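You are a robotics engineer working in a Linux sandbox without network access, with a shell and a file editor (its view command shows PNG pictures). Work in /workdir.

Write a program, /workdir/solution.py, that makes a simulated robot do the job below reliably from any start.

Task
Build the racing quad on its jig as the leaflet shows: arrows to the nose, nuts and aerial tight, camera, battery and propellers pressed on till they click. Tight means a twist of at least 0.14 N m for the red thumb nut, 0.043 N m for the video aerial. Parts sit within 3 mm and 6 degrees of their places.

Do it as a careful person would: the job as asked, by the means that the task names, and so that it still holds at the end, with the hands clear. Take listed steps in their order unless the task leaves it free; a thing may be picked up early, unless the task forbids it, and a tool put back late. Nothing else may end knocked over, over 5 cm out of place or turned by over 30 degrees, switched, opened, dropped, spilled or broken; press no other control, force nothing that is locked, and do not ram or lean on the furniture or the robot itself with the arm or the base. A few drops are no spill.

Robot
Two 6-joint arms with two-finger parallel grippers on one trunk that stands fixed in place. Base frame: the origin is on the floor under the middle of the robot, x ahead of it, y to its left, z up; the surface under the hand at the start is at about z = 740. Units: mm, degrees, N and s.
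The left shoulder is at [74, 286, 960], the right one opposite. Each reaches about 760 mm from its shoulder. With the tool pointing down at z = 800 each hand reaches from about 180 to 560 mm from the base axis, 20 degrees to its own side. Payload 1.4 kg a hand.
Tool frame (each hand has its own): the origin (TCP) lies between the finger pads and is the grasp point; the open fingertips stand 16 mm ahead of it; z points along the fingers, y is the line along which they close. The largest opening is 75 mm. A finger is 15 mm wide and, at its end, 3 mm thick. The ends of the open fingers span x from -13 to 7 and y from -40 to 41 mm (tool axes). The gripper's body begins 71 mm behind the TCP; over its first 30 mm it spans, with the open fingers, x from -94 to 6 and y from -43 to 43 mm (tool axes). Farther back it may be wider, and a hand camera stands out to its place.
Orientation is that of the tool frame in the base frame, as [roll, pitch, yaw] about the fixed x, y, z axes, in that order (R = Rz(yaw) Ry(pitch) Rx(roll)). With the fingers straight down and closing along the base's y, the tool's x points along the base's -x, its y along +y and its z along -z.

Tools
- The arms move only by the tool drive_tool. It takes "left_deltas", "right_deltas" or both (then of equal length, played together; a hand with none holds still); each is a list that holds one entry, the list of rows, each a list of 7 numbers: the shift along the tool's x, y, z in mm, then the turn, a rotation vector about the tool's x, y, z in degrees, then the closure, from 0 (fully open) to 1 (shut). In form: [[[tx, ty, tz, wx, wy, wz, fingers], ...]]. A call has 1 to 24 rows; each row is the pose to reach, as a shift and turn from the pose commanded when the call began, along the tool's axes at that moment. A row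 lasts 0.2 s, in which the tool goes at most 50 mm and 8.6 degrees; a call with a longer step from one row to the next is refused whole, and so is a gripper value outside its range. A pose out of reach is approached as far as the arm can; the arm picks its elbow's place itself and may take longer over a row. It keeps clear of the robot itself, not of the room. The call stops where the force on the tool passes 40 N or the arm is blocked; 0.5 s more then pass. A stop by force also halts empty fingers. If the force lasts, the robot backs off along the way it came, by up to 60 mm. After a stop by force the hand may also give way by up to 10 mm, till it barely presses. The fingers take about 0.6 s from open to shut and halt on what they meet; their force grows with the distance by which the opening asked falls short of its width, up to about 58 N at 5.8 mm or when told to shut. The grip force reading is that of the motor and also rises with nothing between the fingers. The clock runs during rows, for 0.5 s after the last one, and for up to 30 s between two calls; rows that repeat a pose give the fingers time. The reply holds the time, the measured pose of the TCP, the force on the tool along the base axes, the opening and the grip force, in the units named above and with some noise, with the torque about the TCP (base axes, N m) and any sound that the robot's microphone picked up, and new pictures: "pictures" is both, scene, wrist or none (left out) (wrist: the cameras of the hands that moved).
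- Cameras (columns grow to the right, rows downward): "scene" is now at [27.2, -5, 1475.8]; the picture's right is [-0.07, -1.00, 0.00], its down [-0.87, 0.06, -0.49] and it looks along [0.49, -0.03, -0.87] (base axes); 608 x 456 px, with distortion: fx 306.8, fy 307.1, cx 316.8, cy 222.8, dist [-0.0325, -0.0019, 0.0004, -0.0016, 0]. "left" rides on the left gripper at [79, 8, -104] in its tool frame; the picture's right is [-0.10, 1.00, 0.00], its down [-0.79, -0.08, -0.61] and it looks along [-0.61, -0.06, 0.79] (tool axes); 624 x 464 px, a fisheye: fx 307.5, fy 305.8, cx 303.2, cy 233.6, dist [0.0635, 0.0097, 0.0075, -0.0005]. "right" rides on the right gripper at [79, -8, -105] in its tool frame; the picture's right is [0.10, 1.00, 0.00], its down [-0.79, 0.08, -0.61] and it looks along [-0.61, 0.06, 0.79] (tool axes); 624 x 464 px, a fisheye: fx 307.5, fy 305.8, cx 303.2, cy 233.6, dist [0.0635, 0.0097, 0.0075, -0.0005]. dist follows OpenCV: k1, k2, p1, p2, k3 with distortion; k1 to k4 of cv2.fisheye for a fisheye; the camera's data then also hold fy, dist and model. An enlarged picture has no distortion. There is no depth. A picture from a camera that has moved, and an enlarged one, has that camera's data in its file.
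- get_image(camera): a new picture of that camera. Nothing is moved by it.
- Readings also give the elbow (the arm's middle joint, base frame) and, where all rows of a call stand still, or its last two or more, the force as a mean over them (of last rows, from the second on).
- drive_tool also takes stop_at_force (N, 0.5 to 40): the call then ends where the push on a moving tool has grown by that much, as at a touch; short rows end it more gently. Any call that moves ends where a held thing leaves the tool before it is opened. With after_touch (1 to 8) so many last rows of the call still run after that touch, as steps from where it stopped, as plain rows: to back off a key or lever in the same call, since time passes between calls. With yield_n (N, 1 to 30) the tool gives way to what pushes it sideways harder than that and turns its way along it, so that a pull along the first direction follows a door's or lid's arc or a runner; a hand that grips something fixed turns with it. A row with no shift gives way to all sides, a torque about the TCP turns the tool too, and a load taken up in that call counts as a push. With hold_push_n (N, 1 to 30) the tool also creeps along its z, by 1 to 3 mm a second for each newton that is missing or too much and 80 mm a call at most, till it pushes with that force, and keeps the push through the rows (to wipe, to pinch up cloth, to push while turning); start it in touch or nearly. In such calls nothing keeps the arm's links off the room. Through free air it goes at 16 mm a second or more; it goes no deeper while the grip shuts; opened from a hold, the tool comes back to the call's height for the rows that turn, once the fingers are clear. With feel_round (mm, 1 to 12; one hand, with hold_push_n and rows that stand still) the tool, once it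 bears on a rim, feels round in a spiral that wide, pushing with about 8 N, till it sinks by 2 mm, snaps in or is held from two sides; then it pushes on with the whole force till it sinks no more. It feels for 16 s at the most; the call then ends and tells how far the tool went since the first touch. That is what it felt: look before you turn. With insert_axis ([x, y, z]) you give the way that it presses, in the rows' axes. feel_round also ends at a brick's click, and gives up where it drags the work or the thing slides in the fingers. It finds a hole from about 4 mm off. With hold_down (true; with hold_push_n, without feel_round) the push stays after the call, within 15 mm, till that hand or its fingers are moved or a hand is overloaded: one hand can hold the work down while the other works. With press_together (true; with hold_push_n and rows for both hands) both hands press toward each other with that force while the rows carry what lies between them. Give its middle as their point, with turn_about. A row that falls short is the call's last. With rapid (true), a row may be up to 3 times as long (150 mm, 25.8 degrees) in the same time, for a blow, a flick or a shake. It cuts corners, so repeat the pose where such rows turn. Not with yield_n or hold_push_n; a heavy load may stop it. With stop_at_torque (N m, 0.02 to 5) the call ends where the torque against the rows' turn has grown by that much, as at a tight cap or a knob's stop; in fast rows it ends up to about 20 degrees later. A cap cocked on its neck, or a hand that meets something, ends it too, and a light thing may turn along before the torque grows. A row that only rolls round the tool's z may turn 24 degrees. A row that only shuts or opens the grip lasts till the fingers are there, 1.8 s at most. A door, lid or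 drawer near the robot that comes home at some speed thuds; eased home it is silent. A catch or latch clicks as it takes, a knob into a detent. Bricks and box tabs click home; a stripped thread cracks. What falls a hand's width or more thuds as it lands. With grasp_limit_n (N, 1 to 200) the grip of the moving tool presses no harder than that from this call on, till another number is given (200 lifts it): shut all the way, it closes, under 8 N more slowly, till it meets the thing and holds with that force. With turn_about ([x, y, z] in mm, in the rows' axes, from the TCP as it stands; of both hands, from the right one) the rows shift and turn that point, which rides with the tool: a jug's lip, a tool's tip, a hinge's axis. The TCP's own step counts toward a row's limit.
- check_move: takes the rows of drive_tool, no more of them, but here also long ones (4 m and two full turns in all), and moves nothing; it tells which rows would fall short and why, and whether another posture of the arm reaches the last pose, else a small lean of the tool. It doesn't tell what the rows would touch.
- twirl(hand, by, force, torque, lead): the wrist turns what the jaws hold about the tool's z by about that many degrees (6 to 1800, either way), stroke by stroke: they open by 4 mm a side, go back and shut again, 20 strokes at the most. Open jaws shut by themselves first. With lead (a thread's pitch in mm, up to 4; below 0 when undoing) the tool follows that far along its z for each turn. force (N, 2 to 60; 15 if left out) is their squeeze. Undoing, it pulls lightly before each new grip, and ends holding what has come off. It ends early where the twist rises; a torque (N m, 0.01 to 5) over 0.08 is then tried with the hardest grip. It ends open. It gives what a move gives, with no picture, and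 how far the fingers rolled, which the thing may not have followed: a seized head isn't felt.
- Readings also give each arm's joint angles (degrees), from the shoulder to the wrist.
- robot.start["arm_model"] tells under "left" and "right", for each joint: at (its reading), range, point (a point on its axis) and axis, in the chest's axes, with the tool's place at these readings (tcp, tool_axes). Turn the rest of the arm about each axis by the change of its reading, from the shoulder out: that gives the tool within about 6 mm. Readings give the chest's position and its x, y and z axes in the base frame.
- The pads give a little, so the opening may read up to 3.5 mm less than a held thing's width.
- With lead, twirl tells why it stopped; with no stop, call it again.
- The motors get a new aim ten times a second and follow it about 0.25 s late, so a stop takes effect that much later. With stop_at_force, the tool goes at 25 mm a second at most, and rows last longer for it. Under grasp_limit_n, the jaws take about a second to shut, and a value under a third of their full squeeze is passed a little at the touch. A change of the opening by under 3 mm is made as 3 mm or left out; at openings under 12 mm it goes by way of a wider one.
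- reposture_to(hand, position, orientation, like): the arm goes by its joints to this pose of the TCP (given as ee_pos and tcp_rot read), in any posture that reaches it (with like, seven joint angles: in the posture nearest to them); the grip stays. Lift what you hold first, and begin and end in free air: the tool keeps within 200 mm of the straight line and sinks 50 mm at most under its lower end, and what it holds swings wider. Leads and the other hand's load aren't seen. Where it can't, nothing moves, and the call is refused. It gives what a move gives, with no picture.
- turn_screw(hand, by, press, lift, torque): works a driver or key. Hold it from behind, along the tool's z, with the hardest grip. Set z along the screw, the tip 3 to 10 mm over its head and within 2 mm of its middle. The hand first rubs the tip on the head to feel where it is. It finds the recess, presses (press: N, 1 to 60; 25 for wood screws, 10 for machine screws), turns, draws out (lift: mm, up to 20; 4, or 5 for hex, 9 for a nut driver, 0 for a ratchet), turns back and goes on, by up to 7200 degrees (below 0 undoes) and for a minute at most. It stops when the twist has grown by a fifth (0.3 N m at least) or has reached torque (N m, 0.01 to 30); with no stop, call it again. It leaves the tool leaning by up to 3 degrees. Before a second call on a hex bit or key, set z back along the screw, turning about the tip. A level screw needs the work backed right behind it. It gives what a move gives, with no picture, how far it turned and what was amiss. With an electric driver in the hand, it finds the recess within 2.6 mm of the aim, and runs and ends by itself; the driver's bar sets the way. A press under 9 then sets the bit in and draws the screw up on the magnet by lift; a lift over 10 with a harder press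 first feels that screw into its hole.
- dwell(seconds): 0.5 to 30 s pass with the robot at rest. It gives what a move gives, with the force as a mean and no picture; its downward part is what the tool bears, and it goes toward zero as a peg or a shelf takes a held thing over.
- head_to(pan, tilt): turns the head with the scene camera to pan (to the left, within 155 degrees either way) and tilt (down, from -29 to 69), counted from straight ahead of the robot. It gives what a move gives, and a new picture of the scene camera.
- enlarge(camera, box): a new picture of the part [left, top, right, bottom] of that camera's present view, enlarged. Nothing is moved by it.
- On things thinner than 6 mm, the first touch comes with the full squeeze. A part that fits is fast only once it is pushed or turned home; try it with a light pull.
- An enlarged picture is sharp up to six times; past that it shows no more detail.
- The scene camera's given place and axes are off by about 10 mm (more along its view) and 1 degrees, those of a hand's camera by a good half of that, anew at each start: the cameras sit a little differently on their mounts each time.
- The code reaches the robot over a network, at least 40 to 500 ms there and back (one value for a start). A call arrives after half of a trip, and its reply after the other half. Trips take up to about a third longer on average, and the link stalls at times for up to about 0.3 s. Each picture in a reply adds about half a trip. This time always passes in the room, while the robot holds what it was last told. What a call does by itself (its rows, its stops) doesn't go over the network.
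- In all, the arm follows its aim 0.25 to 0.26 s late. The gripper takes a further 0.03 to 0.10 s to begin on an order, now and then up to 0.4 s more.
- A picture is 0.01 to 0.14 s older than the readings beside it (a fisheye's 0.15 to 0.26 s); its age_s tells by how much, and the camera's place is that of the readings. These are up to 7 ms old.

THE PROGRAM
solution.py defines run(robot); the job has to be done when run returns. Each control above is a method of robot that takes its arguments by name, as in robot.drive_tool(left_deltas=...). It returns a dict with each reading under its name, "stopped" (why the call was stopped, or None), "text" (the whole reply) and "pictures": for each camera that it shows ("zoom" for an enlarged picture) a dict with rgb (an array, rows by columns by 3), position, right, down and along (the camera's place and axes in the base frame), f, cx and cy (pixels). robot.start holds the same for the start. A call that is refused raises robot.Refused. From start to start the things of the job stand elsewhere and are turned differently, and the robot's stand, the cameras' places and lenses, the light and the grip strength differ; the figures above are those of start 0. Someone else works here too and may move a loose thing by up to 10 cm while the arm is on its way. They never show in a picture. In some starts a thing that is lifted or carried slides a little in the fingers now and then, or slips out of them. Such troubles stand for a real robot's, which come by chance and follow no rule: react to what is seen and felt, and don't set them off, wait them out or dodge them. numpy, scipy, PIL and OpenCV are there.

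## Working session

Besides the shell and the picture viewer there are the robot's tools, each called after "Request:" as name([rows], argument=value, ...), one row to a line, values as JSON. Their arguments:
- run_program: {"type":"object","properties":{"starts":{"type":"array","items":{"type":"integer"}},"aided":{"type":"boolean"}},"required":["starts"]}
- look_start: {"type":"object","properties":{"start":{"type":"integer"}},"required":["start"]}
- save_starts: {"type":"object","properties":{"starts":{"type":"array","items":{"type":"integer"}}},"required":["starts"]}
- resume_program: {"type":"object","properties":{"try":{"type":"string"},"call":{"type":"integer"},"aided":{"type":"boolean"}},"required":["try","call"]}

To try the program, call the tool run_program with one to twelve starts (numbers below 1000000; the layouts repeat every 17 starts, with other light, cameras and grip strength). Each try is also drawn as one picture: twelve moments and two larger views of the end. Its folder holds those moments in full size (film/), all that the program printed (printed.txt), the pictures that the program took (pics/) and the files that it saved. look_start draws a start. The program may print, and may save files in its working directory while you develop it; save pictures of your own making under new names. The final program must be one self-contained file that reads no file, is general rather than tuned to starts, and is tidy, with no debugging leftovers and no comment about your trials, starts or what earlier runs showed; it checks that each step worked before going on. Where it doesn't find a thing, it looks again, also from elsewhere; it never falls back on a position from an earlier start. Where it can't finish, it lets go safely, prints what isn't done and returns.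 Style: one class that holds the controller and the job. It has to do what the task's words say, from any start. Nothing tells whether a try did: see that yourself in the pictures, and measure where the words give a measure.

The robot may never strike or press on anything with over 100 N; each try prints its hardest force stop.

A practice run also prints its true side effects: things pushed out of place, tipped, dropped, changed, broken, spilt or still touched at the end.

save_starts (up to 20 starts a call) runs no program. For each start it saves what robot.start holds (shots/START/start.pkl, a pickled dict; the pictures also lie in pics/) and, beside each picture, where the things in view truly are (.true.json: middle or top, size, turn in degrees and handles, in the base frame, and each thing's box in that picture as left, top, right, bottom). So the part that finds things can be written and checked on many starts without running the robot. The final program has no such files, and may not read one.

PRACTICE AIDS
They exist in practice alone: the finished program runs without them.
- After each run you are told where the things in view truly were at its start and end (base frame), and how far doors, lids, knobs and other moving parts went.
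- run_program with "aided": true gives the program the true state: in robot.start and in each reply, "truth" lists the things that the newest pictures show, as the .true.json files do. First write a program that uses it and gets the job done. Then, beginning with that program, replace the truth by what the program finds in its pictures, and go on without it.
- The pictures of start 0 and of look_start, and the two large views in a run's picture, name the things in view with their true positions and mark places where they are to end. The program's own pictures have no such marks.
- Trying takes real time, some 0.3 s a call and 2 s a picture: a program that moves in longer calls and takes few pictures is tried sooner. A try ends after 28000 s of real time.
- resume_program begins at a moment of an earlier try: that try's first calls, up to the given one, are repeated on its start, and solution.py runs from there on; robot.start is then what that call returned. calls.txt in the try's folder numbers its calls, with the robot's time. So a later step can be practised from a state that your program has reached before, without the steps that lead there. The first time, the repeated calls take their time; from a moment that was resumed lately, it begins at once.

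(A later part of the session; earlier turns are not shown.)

Request:
run_program(starts=[11,12,13,14])

```text
start 11: the program ran to its end; ended at 9 s after 13 calls; force stops 0; side effects: none; picture: runs/008_start11/film.png
truly, at the start (base frame, mm): bottom plate middle [313.0, -65.0, 782.0], turned -90.0 degrees; green motor arm middle [315.0, 289.0, 755.0], turned 104.0 degrees; green motor arm middle [416.0, 397.0, 755.0], turned 93.0 degrees; purple motor arm middle [369.0, 400.0, 755.0], turned 86.0 degrees; purple motor arm middle [470.0, 364.0, 755.0], turned 91.0 degrees; red speed controller board middle [370.0, 55.0, 746.0], turned 132.0 degrees; blue flight controller board middle [460.0, -167.0, 746.0], turned 163.0 degrees; yellow video transmitter board middle [292.0, 124.0, 746.0], turned -161.0 degrees; top plate middle [398.0, -63.0, 759.0], turned -90.0 degrees; spacer sleeve middle [565.0, 7.0, 767.0], turned -90.0 degrees; spacer sleeve middle [565.0, -48.0, 767.0], turned -90.0 degrees; green push-on propeller middle [473.0, 522.0, 745.0], turned -96.0 degrees; green push-on propeller middle [323.0, 555.0, 745.0], turned -85.0 degrees; purple push-on propeller middle [444.0, 584.0, 745.0], turned 50.0 degrees; purple push-on propeller middle [287.0, 512.0, 745.0], turned -110.0 degrees; red thumb nut middle [428.0, 74.0, 748.0], turned 162.0 degrees
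truly, at the end (base frame, mm): bottom plate middle [313.0, -65.0, 782.0], turned -90.0 degrees; green motor arm middle [315.0, 289.0, 755.0], turned 104.0 degrees; green motor arm middle [416.0, 397.0, 755.0], turned 93.0 degrees; purple motor arm middle [369.0, 400.0, 755.0], turned 86.0 degrees; purple motor arm middle [470.0, 364.0, 755.0], turned 91.0 degrees; red speed controller board middle [370.0, 55.0, 746.0], turned 132.0 degrees; blue flight controller board middle [460.0, -167.0, 746.0], turned 163.0 degrees; yellow video transmitter board middle [292.0, 124.0, 746.0], turned -161.0 degrees; top plate middle [398.0, -63.0, 759.0], turned -90.0 degrees; spacer sleeve middle [565.0, 7.0, 767.0], turned -90.0 degrees; spacer sleeve middle [565.0, -48.0, 767.0], turned -90.0 degrees; green push-on propeller middle [473.0, 522.0, 745.0], turned -96.0 degrees; green push-on propeller middle [323.0, 555.0, 745.0], turned -85.0 degrees; purple push-on propeller middle [444.0, 584.0, 745.0], turned 50.0 degrees; purple push-on propeller middle [287.0, 512.0, 745.0], turned -110.0 degrees; red thumb nut middle [428.0, 74.0, 748.0], turned 162.0 degrees
None [298.4, 341.3, 1124.5] [298.3, -340.6, 1125.9]
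[-28.26432012 165.89670248] [510.92797332 318.57102631]

start 12: the program ran to its end; ended at 7 s after 15 calls; force stops 0; side effects: none; picture: runs/008_start12/film.png
truly, at the start (base frame, mm): bottom plate middle [277.0, -171.0, 782.0], turned -90.0 degrees; green motor arm middle [282.0, 174.0, 755.0], turned 120.0 degrees; green motor arm middle [290.0, 24.0, 755.0], turned -80.0 degrees; purple motor arm middle [350.0, 255.0, 755.0], turned 95.0 degrees; purple motor arm middle [449.0, 326.0, 755.0], turned 42.0 degrees; red speed controller board middle [265.0, -283.0, 746.0], turned 176.0 degrees; blue flight controller board middle [332.0, -324.0, 746.0], turned 169.0 degrees; yellow video transmitter board middle [456.0, -224.0, 746.0], turned -68.0 degrees; top plate middle [362.0, -169.0, 759.0], turned -90.0 degrees; spacer sleeve middle [529.0, -99.0, 767.0], turned -90.0 degrees; spacer sleeve middle [529.0, -154.0, 767.0], turned -90.0 degrees; green push-on propeller middle [395.0, 392.0, 745.0], turned -117.0 degrees; green push-on propeller middle [321.0, 422.0, 745.0], turned -93.0 degrees; purple push-on propeller middle [363.0, 450.0, 745.0], turned -83.0 degrees; purple push-on propeller middle [252.0, 476.0, 745.0], turned 66.0 degrees; red thumb nut middle [390.0, -292.0, 747.0], turned 23.0 degrees
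truly, at the end (base frame, mm): bottom plate middle [277.0, -171.0, 782.0], turned -90.0 degrees; green motor arm middle [282.0, 174.0, 755.0], turned 120.0 degrees; green motor arm middle [290.0, 24.0, 755.0], turned -80.0 degrees; purple motor arm middle [350.0, 255.0, 755.0], turned 95.0 degrees; purple motor arm middle [449.0, 326.0, 755.0], turned 42.0 degrees; red speed controller board middle [265.0, -283.0, 746.0], turned 176.0 degrees; blue flight controller board middle [332.0, -324.0, 746.0], turned 169.0 degrees; yellow video transmitter board middle [456.0, -224.0, 746.0], turned -68.0 degrees; top plate middle [362.0, -169.0, 759.0], turned -90.0 degrees; spacer sleeve middle [529.0, -99.0, 767.0], turned -90.0 degrees; spacer sleeve middle [529.0, -154.0, 767.0], turned -90.0 degrees; green push-on propeller middle [395.0, 392.0, 745.0], turned -117.0 degrees; green push-on propeller middle [321.0, 422.0, 745.0], turned -93.0 degrees; purple push-on propeller middle [363.0, 450.0, 745.0], turned -83.0 degrees; purple push-on propeller middle [252.0, 476.0, 745.0], turned 66.0 degrees; red thumb nut middle [390.0, -292.0, 747.0], turned 23.0 degrees
None [299.0, 341.5, 1124.4] [298.3, -342.0, 1126.6]
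[ -3.15645395 175.76881798] [573.93092821 340.83263234]

start 13: the program ran to its end; ended at 7 s after 13 calls; force stops 0; side effects: none; picture: runs/008_start13/film.png
truly, at the start (base frame, mm): bottom plate middle [430.0, -400.0, 778.0], turned 40.0 degrees; green motor arm middle [336.0, -26.0, 755.0], turned 31.0 degrees; green motor arm middle [450.0, 169.0, 755.0], turned 99.0 degrees; purple motor arm middle [387.0, 205.0, 755.0], turned 90.0 degrees; purple motor arm middle [488.0, 225.0, 755.0], turned 89.0 degrees; red speed controller board middle [586.0, -369.0, 746.0], turned -34.0 degrees; blue flight controller board middle [507.0, -184.0, 746.0], turned -10.0 degrees; yellow video transmitter board middle [364.0, -102.0, 746.0], turned 151.0 degrees; top plate middle [433.0, -240.0, 759.0], turned -90.0 degrees; spacer sleeve middle [600.0, -170.0, 767.0], turned -90.0 degrees; spacer sleeve middle [600.0, -225.0, 767.0], turned -90.0 degrees; green push-on propeller middle [588.0, 327.0, 745.0], turned -32.0 degrees; green push-on propeller middle [415.0, 364.0, 745.0], turned -90.0 degrees; purple push-on propeller middle [435.0, 375.0, 745.0], turned -96.0 degrees; purple push-on propeller middle [340.0, 327.0, 745.0], turned -84.0 degrees; red thumb nut middle [281.0, -384.0, 747.0], turned 68.0 degrees
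truly, at the end (base frame, mm): bottom plate middle [430.0, -400.0, 778.0], turned 40.0 degrees; green motor arm middle [336.0, -26.0, 755.0], turned 31.0 degrees; green motor arm middle [450.0, 169.0, 755.0], turned 99.0 degrees; purple motor arm middle [387.0, 205.0, 755.0], turned 90.0 degrees; purple motor arm middle [488.0, 225.0, 755.0], turned 89.0 degrees; red speed controller board middle [586.0, -369.0, 746.0], turned -34.0 degrees; blue flight controller board middle [507.0, -184.0, 746.0], turned -10.0 degrees; yellow video transmitter board middle [364.0, -102.0, 746.0], turned 151.0 degrees; top plate middle [433.0, -240.0, 759.0], turned -90.0 degrees; spacer sleeve middle [600.0, -170.0, 767.0], turned -90.0 degrees; spacer sleeve middle [600.0, -225.0, 767.0], turned -90.0 degrees; green push-on propeller middle [588.0, 327.0, 745.0], turned -32.0 degrees; green push-on propeller middle [415.0, 364.0, 745.0], turned -90.0 degrees; purple push-on propeller middle [435.0, 375.0, 745.0], turned -96.0 degrees; purple push-on propeller middle [340.0, 327.0, 745.0], turned -84.0 degrees; red thumb nut middle [281.0, -384.0, 747.0], turned 68.0 degrees
None [296.8, 341.6, 1125.0] [298.7, -340.0, 1125.8]
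[ 61.15632839 159.11736982] [569.40528316 299.50429494]

start 14: the program ran to its end; ended at 15 s after 13 calls; force stops 0; side effects: none; picture: runs/008_start14/film.png
truly, at the start (base frame, mm): bottom plate middle [343.0, -454.0, 776.0], turned 135.0 degrees; green motor arm middle [293.0, -7.0, 755.0], turned 78.0 degrees; green motor arm middle [406.0, 56.0, 755.0], turned 61.0 degrees; purple motor arm middle [345.0, 99.0, 755.0], turned 100.0 degrees; purple motor arm middle [466.0, 96.0, 755.0], turned 119.0 degrees; red speed controller board middle [294.0, -226.0, 746.0], turned -103.0 degrees; blue flight controller board middle [435.0, -234.0, 746.0], turned 82.0 degrees; yellow video transmitter board middle [462.0, -454.0, 746.0], turned 77.0 degrees; top plate middle [398.0, -346.0, 759.0], turned -90.0 degrees; spacer sleeve middle [565.0, -276.0, 767.0], turned -90.0 degrees; spacer sleeve middle [565.0, -331.0, 767.0], turned -90.0 degrees; green push-on propeller middle [487.0, 246.0, 745.0], turned -95.0 degrees; green push-on propeller middle [332.0, 281.0, 745.0], turned -105.0 degrees; purple push-on propeller middle [368.0, 272.0, 745.0], turned -66.0 degrees; purple push-on propeller middle [288.0, 213.0, 745.0], turned -83.0 degrees; red thumb nut middle [520.0, -501.0, 747.0], turned 123.0 degrees
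truly, at the end (base frame, mm): bottom plate middle [343.0, -454.0, 776.0], turned 135.0 degrees; green motor arm middle [293.0, -7.0, 755.0], turned 78.0 degrees; green motor arm middle [406.0, 56.0, 755.0], turned 61.0 degrees; purple motor arm middle [345.0, 99.0, 755.0], turned 100.0 degrees; purple motor arm middle [466.0, 96.0, 755.0], turned 119.0 degrees; red speed controller board middle [294.0, -226.0, 746.0], turned -103.0 degrees; blue flight controller board middle [435.0, -234.0, 746.0], turned 82.0 degrees; yellow video transmitter board middle [462.0, -454.0, 746.0], turned 77.0 degrees; top plate middle [398.0, -346.0, 759.0], turned -90.0 degrees; spacer sleeve middle [565.0, -276.0, 767.0], turned -90.0 degrees; spacer sleeve middle [565.0, -331.0, 767.0], turned -90.0 degrees; green push-on propeller middle [487.0, 246.0, 745.0], turned -95.0 degrees; green push-on propeller middle [332.0, 281.0, 745.0], turned -105.0 degrees; purple push-on propeller middle [368.0, 272.0, 745.0], turned -66.0 degrees; purple push-on propeller middle [288.0, 213.0, 745.0], turned -83.0 degrees; red thumb nut middle [520.0, -501.0, 747.0], turned 123.0 degrees
None [298.8, 341.7, 1126.4] [300.4, -341.1, 1124.2]
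[ 99.05750901 162.89811774] [612.36668002 307.91253504]
```

```bash
cd /workdir; ls; wc -l src/*.py dev/*.py
```

```text
dev
mont.py
pics
runs
shots
solution.py
src
start0
v
   84 src/a_geometry.py
  164 src/b_solids.py
  121 src/c_parts.py
   13 src/c_robot.py
  213 src/d_vision.py
  114 src/e_arm.py
   77 dev/ba.py
   37 dev/e1.py
   41 dev/e2.py
   25 dev/e3.py
   22 dev/e4.py
   82 dev/kin.py
   27 dev/lib.py
   16 dev/ortho.py
   23 dev/t1.py
   28 dev/t2.py
   19 dev/t3.py
   16 dev/t4.py
   20 dev/t5.py
   56 dev/t6.py
   17 dev/t7.py
   23 dev/t8.py
 1238 total
```

```bash
cd /workdir; cat src/a_geometry.py src/b_solids.py src/c_parts.py; cat dev/par.json
```

```text
"""Builds the racing quad on its jig.

Every part is known as a small solid model.  The head camera finds the parts; the hand
cameras fit the models to the edges in their pictures, which tells where a part lies, how
it sits in the fingers and where its seat is.  The same fits keep correcting the arms'
readings.  Lengths are in mm, angles in degrees, poses are 4 x 4 matrices.
"""
from types import SimpleNamespace as Record

import cv2
import numpy as np
from scipy.spatial import ConvexHull
from scipy.spatial.transform import Rotation

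cv2.setNumThreads(1)

# ---------------------------------------------------------------- poses

UP = np.array([0.0, 0.0, 1.0])
TABLE_Z = 740.0


def turn(axes, degrees):
    return Rotation.from_euler(axes, degrees, degrees=True).as_matrix()


def pose(position=(0, 0, 0), rotation=np.eye(3)):
    T = np.eye(4)
    T[:3, :3], T[:3, 3] = rotation, position
    return T


def flat(x, y, z, yaw=0.0):
    return pose((x, y, z), turn("z", yaw))


def inverse(T):
    return pose(-T[:3, :3].T @ T[:3, 3], T[:3, :3].T)


def carry(T, points):
    return np.asarray(points, float) @ T[:3, :3].T + T[:3, 3]


def shifted(T, shift):
    return pose(shift) @ T


def raised(T, height):
    return shifted(T, (0, 0, height))


def step_of(T):
    """A pose as six numbers: its shift and its rotation vector."""
    return np.r_[T[:3, 3], Rotation.from_matrix(T[:3, :3]).as_rotvec(degrees=True)]


def pose_of(step):
    return pose(step[:3], Rotation.from_rotvec(step[3:], degrees=True).as_matrix())


def yaw_of(T):
    return np.degrees(np.arctan2(T[1, 0], T[0, 0]))


def tilt_of(T):
    return np.degrees(np.arccos(np.clip(T[2, 2], -1, 1)))


def wrap(angle, period=360.0):
    return (angle + period / 2) % period - period / 2


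def norm(v):
    return np.linalg.norm(v, axis=-1)


def unit(v):
    return v / np.maximum(norm(v), 1e-9)[..., None]


def dot(a, b):
    return (a * b).sum(-1)


# ---------------------------------------------------------------- solid models
# A shape is a set of convex solids, pierced by upright holes.  Its edges are kept as rows of
# (centre, tangent, outward direction, radius of the rounding, reach of the rounding, side).

MAX_FACES = 40


def edge_rows(points, tangent, normal_a, normal_b, bevel):
    points, tangent, normal_a, normal_b = np.broadcast_arrays(points, tangent, normal_a, normal_b)
    outward = unit(normal_a + normal_b)
    reach = dot(outward, normal_a)[:, None]
    centre = points - outward * bevel / reach
    return np.hstack([centre, tangent, outward, 0 * reach + bevel, reach, 0 * reach])


def along(a, b, spacing=1.5):
    count = max(1, round(norm(b - a) / spacing + 0.013))
    return a + (b - a) * ((np.arange(count) + 0.5) / count)[:, None]


def rim(x, y, radius, z, slope_a, slope_b, bevel=0.0):
    """A round edge between two faces whose normals are given as (outward, upward)."""
    count = max(12, round(4 * radius + 0.013))
    angle = np.arange(count) * 2 * np.pi / count
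    out = np.c_[np.cos(angle), np.sin(angle), 0 * angle]
    return edge_rows(out * radius + (x, y, z), np.cross(UP, out), out * slope_a[0] + UP * slope_a[1],
                     out * slope_b[0] + UP * slope_b[1], bevel)


def solid(corners, colour, edges):
    hull = ConvexHull(corners)
    faces = hull.equations[np.unique(hull.equations.round(4) + 0.0, axis=0, return_index=True)[1]]
    return Record(corners=np.asarray(corners, float), faces=faces, colour=colour, edges=edges)


def slab(outline, z0, z1, colour, bevel=0.0):
    """A convex outline, given anticlockwise, drawn up from z0 to z1."""
    foot = np.c_[outline, np.full(len(outline), z0)]
    top = foot + UP * (z1 - z0)
    tangents = unit(np.roll(foot, -1, 0) - foot)
    normals = np.cross(tangents, UP)
    edges = []
    for i in range(len(foot)):
        j = (i + 1) % len(foot)
        edges.append(edge_rows(along(top[i], top[j]), tangents[i], normals[i], UP, bevel))
        if z1 - z0 > 0.5:
            edges.append(edge_rows(along(foot[i], foot[j]), tangents[i], normals[i], -UP, bevel))
            edges.append(edge_rows(along(foot[j], top[j]), UP, normals[i], normals[j], bevel))
    return solid(np.vstack([foot, top]), colour, np.vstack(edges))


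def box(x0, x1, y0, y1, z0, z1, colour, bevel=0.0):
    return slab([(x0, y0), (x1, y0), (x1, y1), (x0, y1)], z0, z1, colour, bevel)


def rounded(half_x, half_y, radius):
    """The outline of a rectangle with round corners."""
    angles = np.radians([(quarter + t) * 90 for quarter in range(4) for t in (0, 0.25, 0.5, 0.75, 1)])
    signs = np.repeat([(1, 1), (-1, 1), (-1, -1), (1, -1)], 5, 0)
    return signs * (half_x - radius, half_y - radius) + radius * np.c_[np.cos(angles), np.sin(angles)]


def lathed(x, y, profile, colour, bevel=0.0):
    """A convex round body on an upright axis; the profile lists (radius, z) from below."""
    profile = np.array(profile, float)
    runs = unit(np.diff(profile, axis=0))
    slopes = [(0, -1), *np.c_[runs[:, 1], -runs[:, 0]], (0, 1)]
    edges = [rim(x, y, r, z, slopes[i], slopes[i + 1], bevel) for i, (r, z) in enumerate(profile)]
    for a, b in zip(profile, profile[1:]):
        edges += [[(x, y, z, 0, 0, 1, 0, 0, 0, r, 1, side) for r, z in along(a, b) for side in (-1, 1)]]
    sides = 16 if len(profile) < 3 else 12
    angle = np.arange(sides) * 2 * np.pi / sides
    corners = [(x + 1.01 * r * np.cos(a), y + 1.01 * r * np.sin(a), z) for r, z in profile for a in angle]
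    return solid(corners, colour, np.vstack(edges))


def disc(x, y, radius, z0, z1, colour, bevel=0.0):
    return lathed(x, y, [(radius, z0), (radius, z1)], colour, bevel)


def faceted(corners, colour, bevel=0.0):
    """The convex hull of some corners."""
    hull, edges = ConvexHull(corners), []
    for i, triangle in enumerate(hull.simplices):
        for k, j in enumerate(hull.neighbors[i]):
            normal_a, normal_b = hull.equations[[i, j], :3]
            if j > i and normal_a @ normal_b < 0.97:
                a, b = hull.points[np.delete(triangle, k)]
                edges.append(edge_rows(along(a, b, 1.0), unit(b - a), normal_a, normal_b, bevel))
    return solid(corners, colour, np.vstack(edges))


def moved(piece, T):
    edges = piece.edges.copy()
    edges[:, :3] = carry(T, edges[:, :3])
    edges[:, 3:6], edges[:, 6:9] = edges[:, 3:6] @ T[:3, :3].T, edges[:, 6:9] @ T[:3, :3].T
    return solid(carry(T, piece.corners), piece.colour, edges)


def arrow(x0, x1, x2, y, half_shaft, half_head, z, colour):
    """A printed arrow that points along x."""
    return [box(x0, x1, y - half_shaft, y + half_shaft, z - 0.3, z + 0.05, colour),
            slab([(x1, y - half_head), (x2, y), (x1, y + half_head)], z - 0.3, z + 0.05, colour)]


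def shape(solids, holes=()):
    """Joins solids; a hole is (x, y, radius, foot z, top z)."""
    faces = np.tile([0, 0, 0, -1.0], (len(solids), max(len(s.faces) for s in solids), 1))
    for k, s in enumerate(solids):
        faces[k, :len(s.faces)] = s.faces
    edges = [s.edges for s in solids]
    for x, y, radius, z0, z1 in holes:
        edges += [rim(x, y, radius, z1, (-1, 0), (0, 1)), rim(x, y, radius, z0, (-1, 0), (0, -1))]
    middles = np.array([(s.corners.min(0) + s.corners.max(0)) / 2 for s in solids])
    radii = np.array([norm(s.corners - m).max() for s, m in zip(solids, middles)])
    corners = np.vstack([s.corners for s in solids])
    middle = (corners.min(0) + corners.max(0)) / 2
    return Record(solids=solids, faces=faces, colours=np.array([s.colour for s in solids], float), holes=holes,
                  edges=np.vstack(edges), middles=middles, radii=radii, corners=corners, middle=middle,
                  radius=norm(corners - middle).max())


def cast(form, eye, rays):
    """How far each ray from the eye goes till it meets the shape, and the colour and normal there."""
    depth, colour, normal = np.full(len(rays), np.inf), np.zeros((len(rays), 3)), np.zeros((len(rays), 3))
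    offsets = form.middles - eye
    ray, piece = np.nonzero(dot(offsets, offsets) - (rays @ offsets.T) ** 2 < form.radii ** 2)
    if not len(ray):
        return depth, colour, normal
    faces, ways = form.faces[piece], rays[ray]
    rate = np.einsum("nkj,nj->nk", faces[..., :3], ways)
    rate[rate == 0] = 1e-12
    crossing = -(form.faces[..., :3] @ eye + form.faces[..., 3])[piece] / rate
    entries = np.where(rate < 0, crossing, -np.inf)
    face = entries.argmax(1)
    enter, leave = entries.max(1), np.where(rate > 0, crossing, np.inf).min(1)
    normals = faces[np.arange(len(ray)), face, :3]
    for x, y, radius, _, _ in form.holes:
        start = eye[:2] - (x, y)
        inside = norm(start + ways[:, :2] * np.maximum(enter, 0)[:, None]) < radius
        a, b = dot(ways[inside, :2], ways[inside, :2]) + 1e-12, ways[inside, :2] @ start
        enter[inside] = (np.sqrt(np.maximum(b * b - a * (start @ start - radius ** 2), 0)) - b) / a
        normals[inside] = -UP
    hits = np.nonzero((enter < leave) & (enter > 0))[0]
    hits = hits[np.argsort(-enter[hits])]
    depth[ray[hits]], colour[ray[hits]], normal[ray[hits]] = enter[hits], form.colours[piece[hits]], normals[hits]
    return depth, colour, normal


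def edge_points(form, eye):
    """Where the shape's edges show from the eye: points, tangents, and which of them are outlines."""
    centre, tangent, outward = form.edges[:, :3], form.edges[:, 3:6], form.edges[:, 6:9]
    radius, reach, side = form.edges[:, 9:].T
    sight = unit(centre - eye)
    across = unit(np.cross(tangent, sight))
    lean = dot(across, outward)
    across *= np.where(side != 0, side, np.sign(lean))[:, None]
    outline = (side != 0) | (np.abs(lean) > reach)
    points = centre + radius[:, None] * np.where(outline[:, None], across, outward)
    usable = (outline | (dot(outward, sight) < 0)) & (np.abs(dot(tangent, sight)) < 0.97)
    return Record(points=points, tangent=tangent, across=across, outline=outline, usable=usable,
                  bevel=np.where(side != 0, 0, radius))


# ---------------------------------------------------------------- the kit
# Each part's frame has its origin on its underside, z up, and x towards the nose (an arm's: towards its motor).

TABLE_BLUE, WOOD, GREY, BLACK = (130, 168, 198), (190, 170, 130), (102, 107, 120), (30, 31, 36)
ORANGE, RED, BLUE, YELLOW = (200, 95, 30), (165, 28, 30), (20, 65, 160), (190, 150, 30)
GREEN, PURPLE, TEAL, BRASS = (45, 125, 45), (88, 35, 150), (20, 125, 135), (175, 125, 25)
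WHITE, STEEL, SLATE, DARK_STEEL = (200, 204, 204), (172, 176, 184), (68, 96, 135), (85, 87, 92)
CORNERS = ((1, 1), (-1, 1), (-1, -1), (1, -1))
STACK, STUD, SOCKET, MOTOR = 15.25, 52.0, -78.0, 83.1


def jig_shape():
    return shape([
        box(-95, 95, -95, 95, 0, 6, WOOD, 0.5),
        box(-86, 86, -14, 14, 6, 22, GREY, 0.5),
        *[disc(74 * i, 74 * j, 11, 6, 24.5, GREY, 0.3) for i, j in CORNERS],
        *[lathed(38 * i, 8, [(v('j.pr', 2), 22), (v('j.pr', 2), v('j.p1', 26)), (v('j.pt', 0.8), v('j.p2', 30))], GREY) for i in (-1, 1)],
        *arrow(8, 25, 42, -70, 4.4, 12.3, 6, ORANGE)])


def bottom_plate_shape():
    wing = [(34, 18), (v('b.w1', 31.8), v('b.wy1', 27.8)), (v('b.w2', 30.2), v('b.wy2', 30.2)), (v('b.w3', 27.4), 31)]
    wing += [(-x, y) for x, y in wing[::-1]]
    c0, c1, cw, ch, wall = v('b.c0', 64.5), v('b.c1', 89.5), v('b.cw', 12.8), v('b.ch', 16.5), v('b.wall', 2.8)
    x0, x1, x2, x3, e0, e1 = -88, -70, v('b.x2', 75), v('b.x3', 91), 12, v('b.e2', 14)
    return shape([
        slab([(x0, -e0), (x1, -19), (x2, -19), (x3, -e1), (x3, e1), (x2, 19), (x1, 19), (x0, e0)], 0, 2.5, BLACK),
        slab(wing + [(-x, -y) for x, y in wing], 0, 2.5, BLACK),
        *[lathed(STACK * i, STACK * j, [(1.5, 2.5), (1.5, v('b.p1', 38.5)), (v('b.pt', 0.7), v('b.p2', 43))], DARK_STEEL) for i, j in CORNERS],
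        *[lathed(25.5 * i, 25.5 * j, [(v('b.qr', 1.9), 2.5), (v('b.qr', 1.9), v('b.q1', 8)), (0.8, v('b.q2', 11.5))], DARK_STEEL) for i, j in CORNERS],
        *[disc(STUD * i, 0, 2.5, 2.5, 44.5, DARK_STEEL) for i in (-1, 1)],
        *[lathed(STUD * i, 0, [(2.5, 44.5), (2.5, v('b.s2', 55.3)), (v('b.sr3', 1.8), v('b.s3', 56.5))], STEEL) for i in (-1, 1)],
        box(SOCKET - 8, SOCKET + 8, -9, 9, 2.5, 14.5, (135, 137, 138), 1.2),
        lathed(SOCKET, 0, [(3, 14.5), (3, v('b.m1', 22.3)), (v('b.mr2', 2.2), v('b.m2', 23.5))], BRASS),
        box(c0, c1, cw - wall, cw, 2.5, ch, ORANGE, 0.3), box(c0, c1, -cw, wall - cw, 2.5, ch, ORANGE, 0.3),
        box(c0, c0 + wall, wall - cw, cw - wall, 2.5, ch, ORANGE, 0.3),
        box(c1 - wall, c1, wall - cw, cw - wall, 2.5, v('b.ch2', 8), ORANGE, 0.3)],
        [(38 * i, 8, 2.4, 0, 2.5) for i in (-1, 1)])


def arm_shape(colour):
    return shape([
        box(-7, MOTOR - 10, -7, 7, 0, 5, colour, 0.3),
        disc(MOTOR, 0, v('a.pad', 13.8), 0, 5, colour, 0.3),
        disc(MOTOR, 0, 11, 5, 8.5, DARK_STEEL),
        disc(MOTOR, 0, 12.5, 8.5, 10.6, STEEL), disc(MOTOR, 0, 12.5, 10.6, 16, colour),
        lathed(MOTOR, 0, [(12.5, 16), (12.5, v('a.z3', 19)), (v('a.r3', 11.7), v('a.z4', 20))], STEEL),
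        lathed(MOTOR, 0, [(2.4, v('a.z4', 20)), (2.4, v('a.s1', 27.3)), (v('a.st', 1.2), 30)], (140, 144, 150)),
        box(19, 26, -4, 4, 5, v('a.cz', 6.6), BLACK, 0.3),
        box(26, MOTOR - 10, -2.3, 2.3, 5, v('a.lz', 6.6), BLACK, 0.6)],
        [(0, 0, v('a.h0', 1.8), 0, 5), (14.45, 0, v('a.h1', 2.3), 0, 5)])


def board_shape(colour, ink):
    h, z0, z1, top = v('d.h', 18), v('d.z0', 2), v('d.z1', 3.8), v('d.top', 11.5)
    return shape([
        slab(rounded(h, h, 3), z0, z1, colour),
        box(-v('d.cx', 10.5), v('d.cx', 10.5), -v('d.c', 10.5), v('d.c', 10.5), z1, top, colour, 0.5),
        *[disc(STACK * i, STACK * j, 3.55, 0, 12, BLACK, 0.3) for i, j in CORNERS],
        box(-17.2, -12.3, -6, 6, z1, 6.8, WHITE, 0.3), box(12.3, 17.2, -6, 6, z1, 6.8, BLACK, 0.3),
        *arrow(-8.6, 0, 8.7, 0, 2.3, 6.3, top, ink)],
        [(STACK * i, STACK * j, 1.9, 0, 12) for i, j in CORNERS])


def top_plate_shape():
    return shape([
        slab(rounded(63, 19, 8), 0, 2, BLACK),
        *[box(-22, 22, *sorted((16 * i, 19 * i)), 2, 11, ORANGE, 0.5) for i in (-1, 1)],
        *[box(*sorted((30.5 * i, 33.5 * i)), -9, 9, 2, 7, ORANGE, 0.5) for i in (-1, 1)]],
        [(STUD * i, 0, 3, 0, 2) for i in (-1, 1)])


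def sleeve_shape():
    return shape([disc(0, 0, 6, 0, 42, STEEL, 0.5)], [(0, 0, v('s.hr', 2.85), 0, 42)])


def nut_shape():
    return shape([disc(0, 0, v('n.r0', 7), 0, v('n.z0', 4), BLACK), disc(0, 0, 9.7, v('n.z0', 4), 14, RED, 0.3)], [(0, 0, 2.8, 0, 14)])


def aerial_shape():
    z0, z1 = v('e.z0', 11.5), v('e.z1', 50.5)
    return shape([disc(0, 0, 6, 0, z0, BRASS, 0.5), disc(0, 0, 2.7, z0, z1, BLACK),
                  lathed(0, 0, [(v('e.r2', 8.8), z1), (v('e.r2', 8.8), v('e.z2', 66)), (v('e.r3', 7), v('e.z3', 68.5))], TEAL)])


def camera_shape():
    lens = moved(disc(0, 0, v('c.r', 6), v('c.l', 9.5), v('c.lx', 18), BLACK, 0.5), pose((0, 0, v('c.lz', 18)), turn("y", 90)))
    return shape([box(-v('c.l', 9.5), v('c.l', 9.5), -v('c.w', 9.5), v('c.w', 9.5), 0, v('c.z', 26), WHITE, 1.2), lens])


def battery_shape():
    l, w, z = v('y.l', 30), v('y.w', 15.5), v('y.z', 26)
    return shape([box(-l, l, -w, w, 0, z, SLATE, 1.8), box(1.5 - l, l - 1.5, v('y.s0', -11.5), v('y.s1', -6.5), z - 0.3, z + 0.05, WHITE)])


def propeller_shape(colour, twist):
    stations = [(6, v('p.w0', 2.5), v('p.h0', 2.5)), (v('p.x1', 15), v('p.w1', 5.6), v('p.h1', 3.5)), (v('p.x2', 26), v('p.w2', 6.8), v('p.h2', 3)),
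                (v('p.x3', 39), v('p.w3', 5.3), v('p.h3', 1.7)), (v('p.l', 51), v('p.w4', 1), 0.3)]
    blade = faceted([(x, w * i, v('p.z', 4.5) + h * i * twist + k) for x, w, h in stations for i in (-1, 1) for k in (-0.2, 0.2)], colour)
    return shape([disc(0, 0, 7, 0, 10, colour, 0.4), blade, moved(blade, flat(0, 0, 0, 180))], [(0, 0, 2.5, 0, 10)])


def tray_shape():
    return shape([box(-v('r.l', 70), v('r.l', 70), -75, 75, 0, 4, WOOD, 0.5),
                  *[box(x - 4, x + 4, -70, 70, 4, 14, WOOD, 0.5) for x in (v('r.x0', -45), v('r.x1', 53))]])


def rack_shape():
    return shape([box(-75, 75, -16, 16, 0, 6, WOOD, 0.5)])


def make_forms():
    return {"jig": jig_shape(), "bottom plate": bottom_plate_shape(), "top plate": top_plate_shape(),
            "green arm": arm_shape(GREEN), "purple arm": arm_shape(PURPLE),
            "red board": board_shape(RED, WHITE), "blue board": board_shape(BLUE, WHITE),
            "yellow board": board_shape(YELLOW, BLACK), "sleeve": sleeve_shape(), "nut": nut_shape(),
            "aerial": aerial_shape(), "camera": camera_shape(), "battery": battery_shape(),
            "green propeller": propeller_shape(GREEN, 1), "purple propeller": propeller_shape(PURPLE, -1),
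            "tray": tray_shape(), "rack": rack_shape()}
{"j.pr": 2.0, "j.p1": 25.9, "j.pt": 0.9, "j.p2": 30.4, "b.w1": 31.8, "b.wy1": 27.8, "b.w2": 30.2, "b.wy2": 30.4, "b.w3": 27.5, "b.c0": 64.6, "b.c1": 89.6, "b.cw": 12.8, "b.ch": 16.2, "b.wall": 2.9, "b.x2": 75, "b.x3": 91.0, "b.e2": 14, "b.p1": 38.5, "b.pt": 0.65, "b.p2": 43.1, "b.qr": 2.0, "b.q1": 7.9, "b.q2": 11.6, "b.s2": 55.3, "b.sr3": 1.5, "b.s3": 56.8, "b.m1": 22.1, "b.mr2": 2.0, "b.m2": 23.6, "b.ch2": 8.3, "a.pad": 13.7, "a.z3": 19.1, "a.r3": 11.9, "a.z4": 20, "a.s1": 27.4, "a.st": 1.0, "a.cz": 6.4, "a.lz": 6.8, "a.h0": 1.7, "a.h1": 2.2, "d.h": 18.2, "d.z0": 2.5, "d.z1": 4.1, "d.top": 11.5, "d.cx": 10.6, "d.c": 10.2, "s.hr": 2.7, "n.r0": 7.1, "n.z0": 4.1, "e.z0": 11.5, "e.z1": 50.7, "e.r2": 8.9, "e.z2": 66.6, "e.r3": 7.1, "e.z3": 68.6, "c.r": 5.9, "c.l": 9.6, "c.lx": 18.2, "c.lz": 18.1, "c.w": 9.6, "c.z": 26.3, "y.l": 29.9, "y.w": 15.5, "y.z": 26, "y.s0": -10.9, "y.s1": -6.4, "p.w0": 3.2, "p.h0": 2.6, "p.x1": 14.9, "p.w1": 5.9, "p.h1": 2.9, "p.x2": 25.5, "p.w2": 6.9, "p.h2": 2.6, "p.x3": 39.4, "p.w3": 5.6, "p.h3": 1.6, "p.l": 51.1, "p.w4": 1.3, "p.z": 4.7, "r.l": 70, "r.x": 47.1, "f.x0": -6.2, "f.t0": 2.7, "f.u0": 2.2, "f.z1": -9.3, "f.x1": -27.1, "f.i1": 0.2, "f.t1": 7.1, "f.u1": 7.1, "f.x2": -56, "f.i2": 2.5, "f.t2": 19.4, "f.u2": 17.7}
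```

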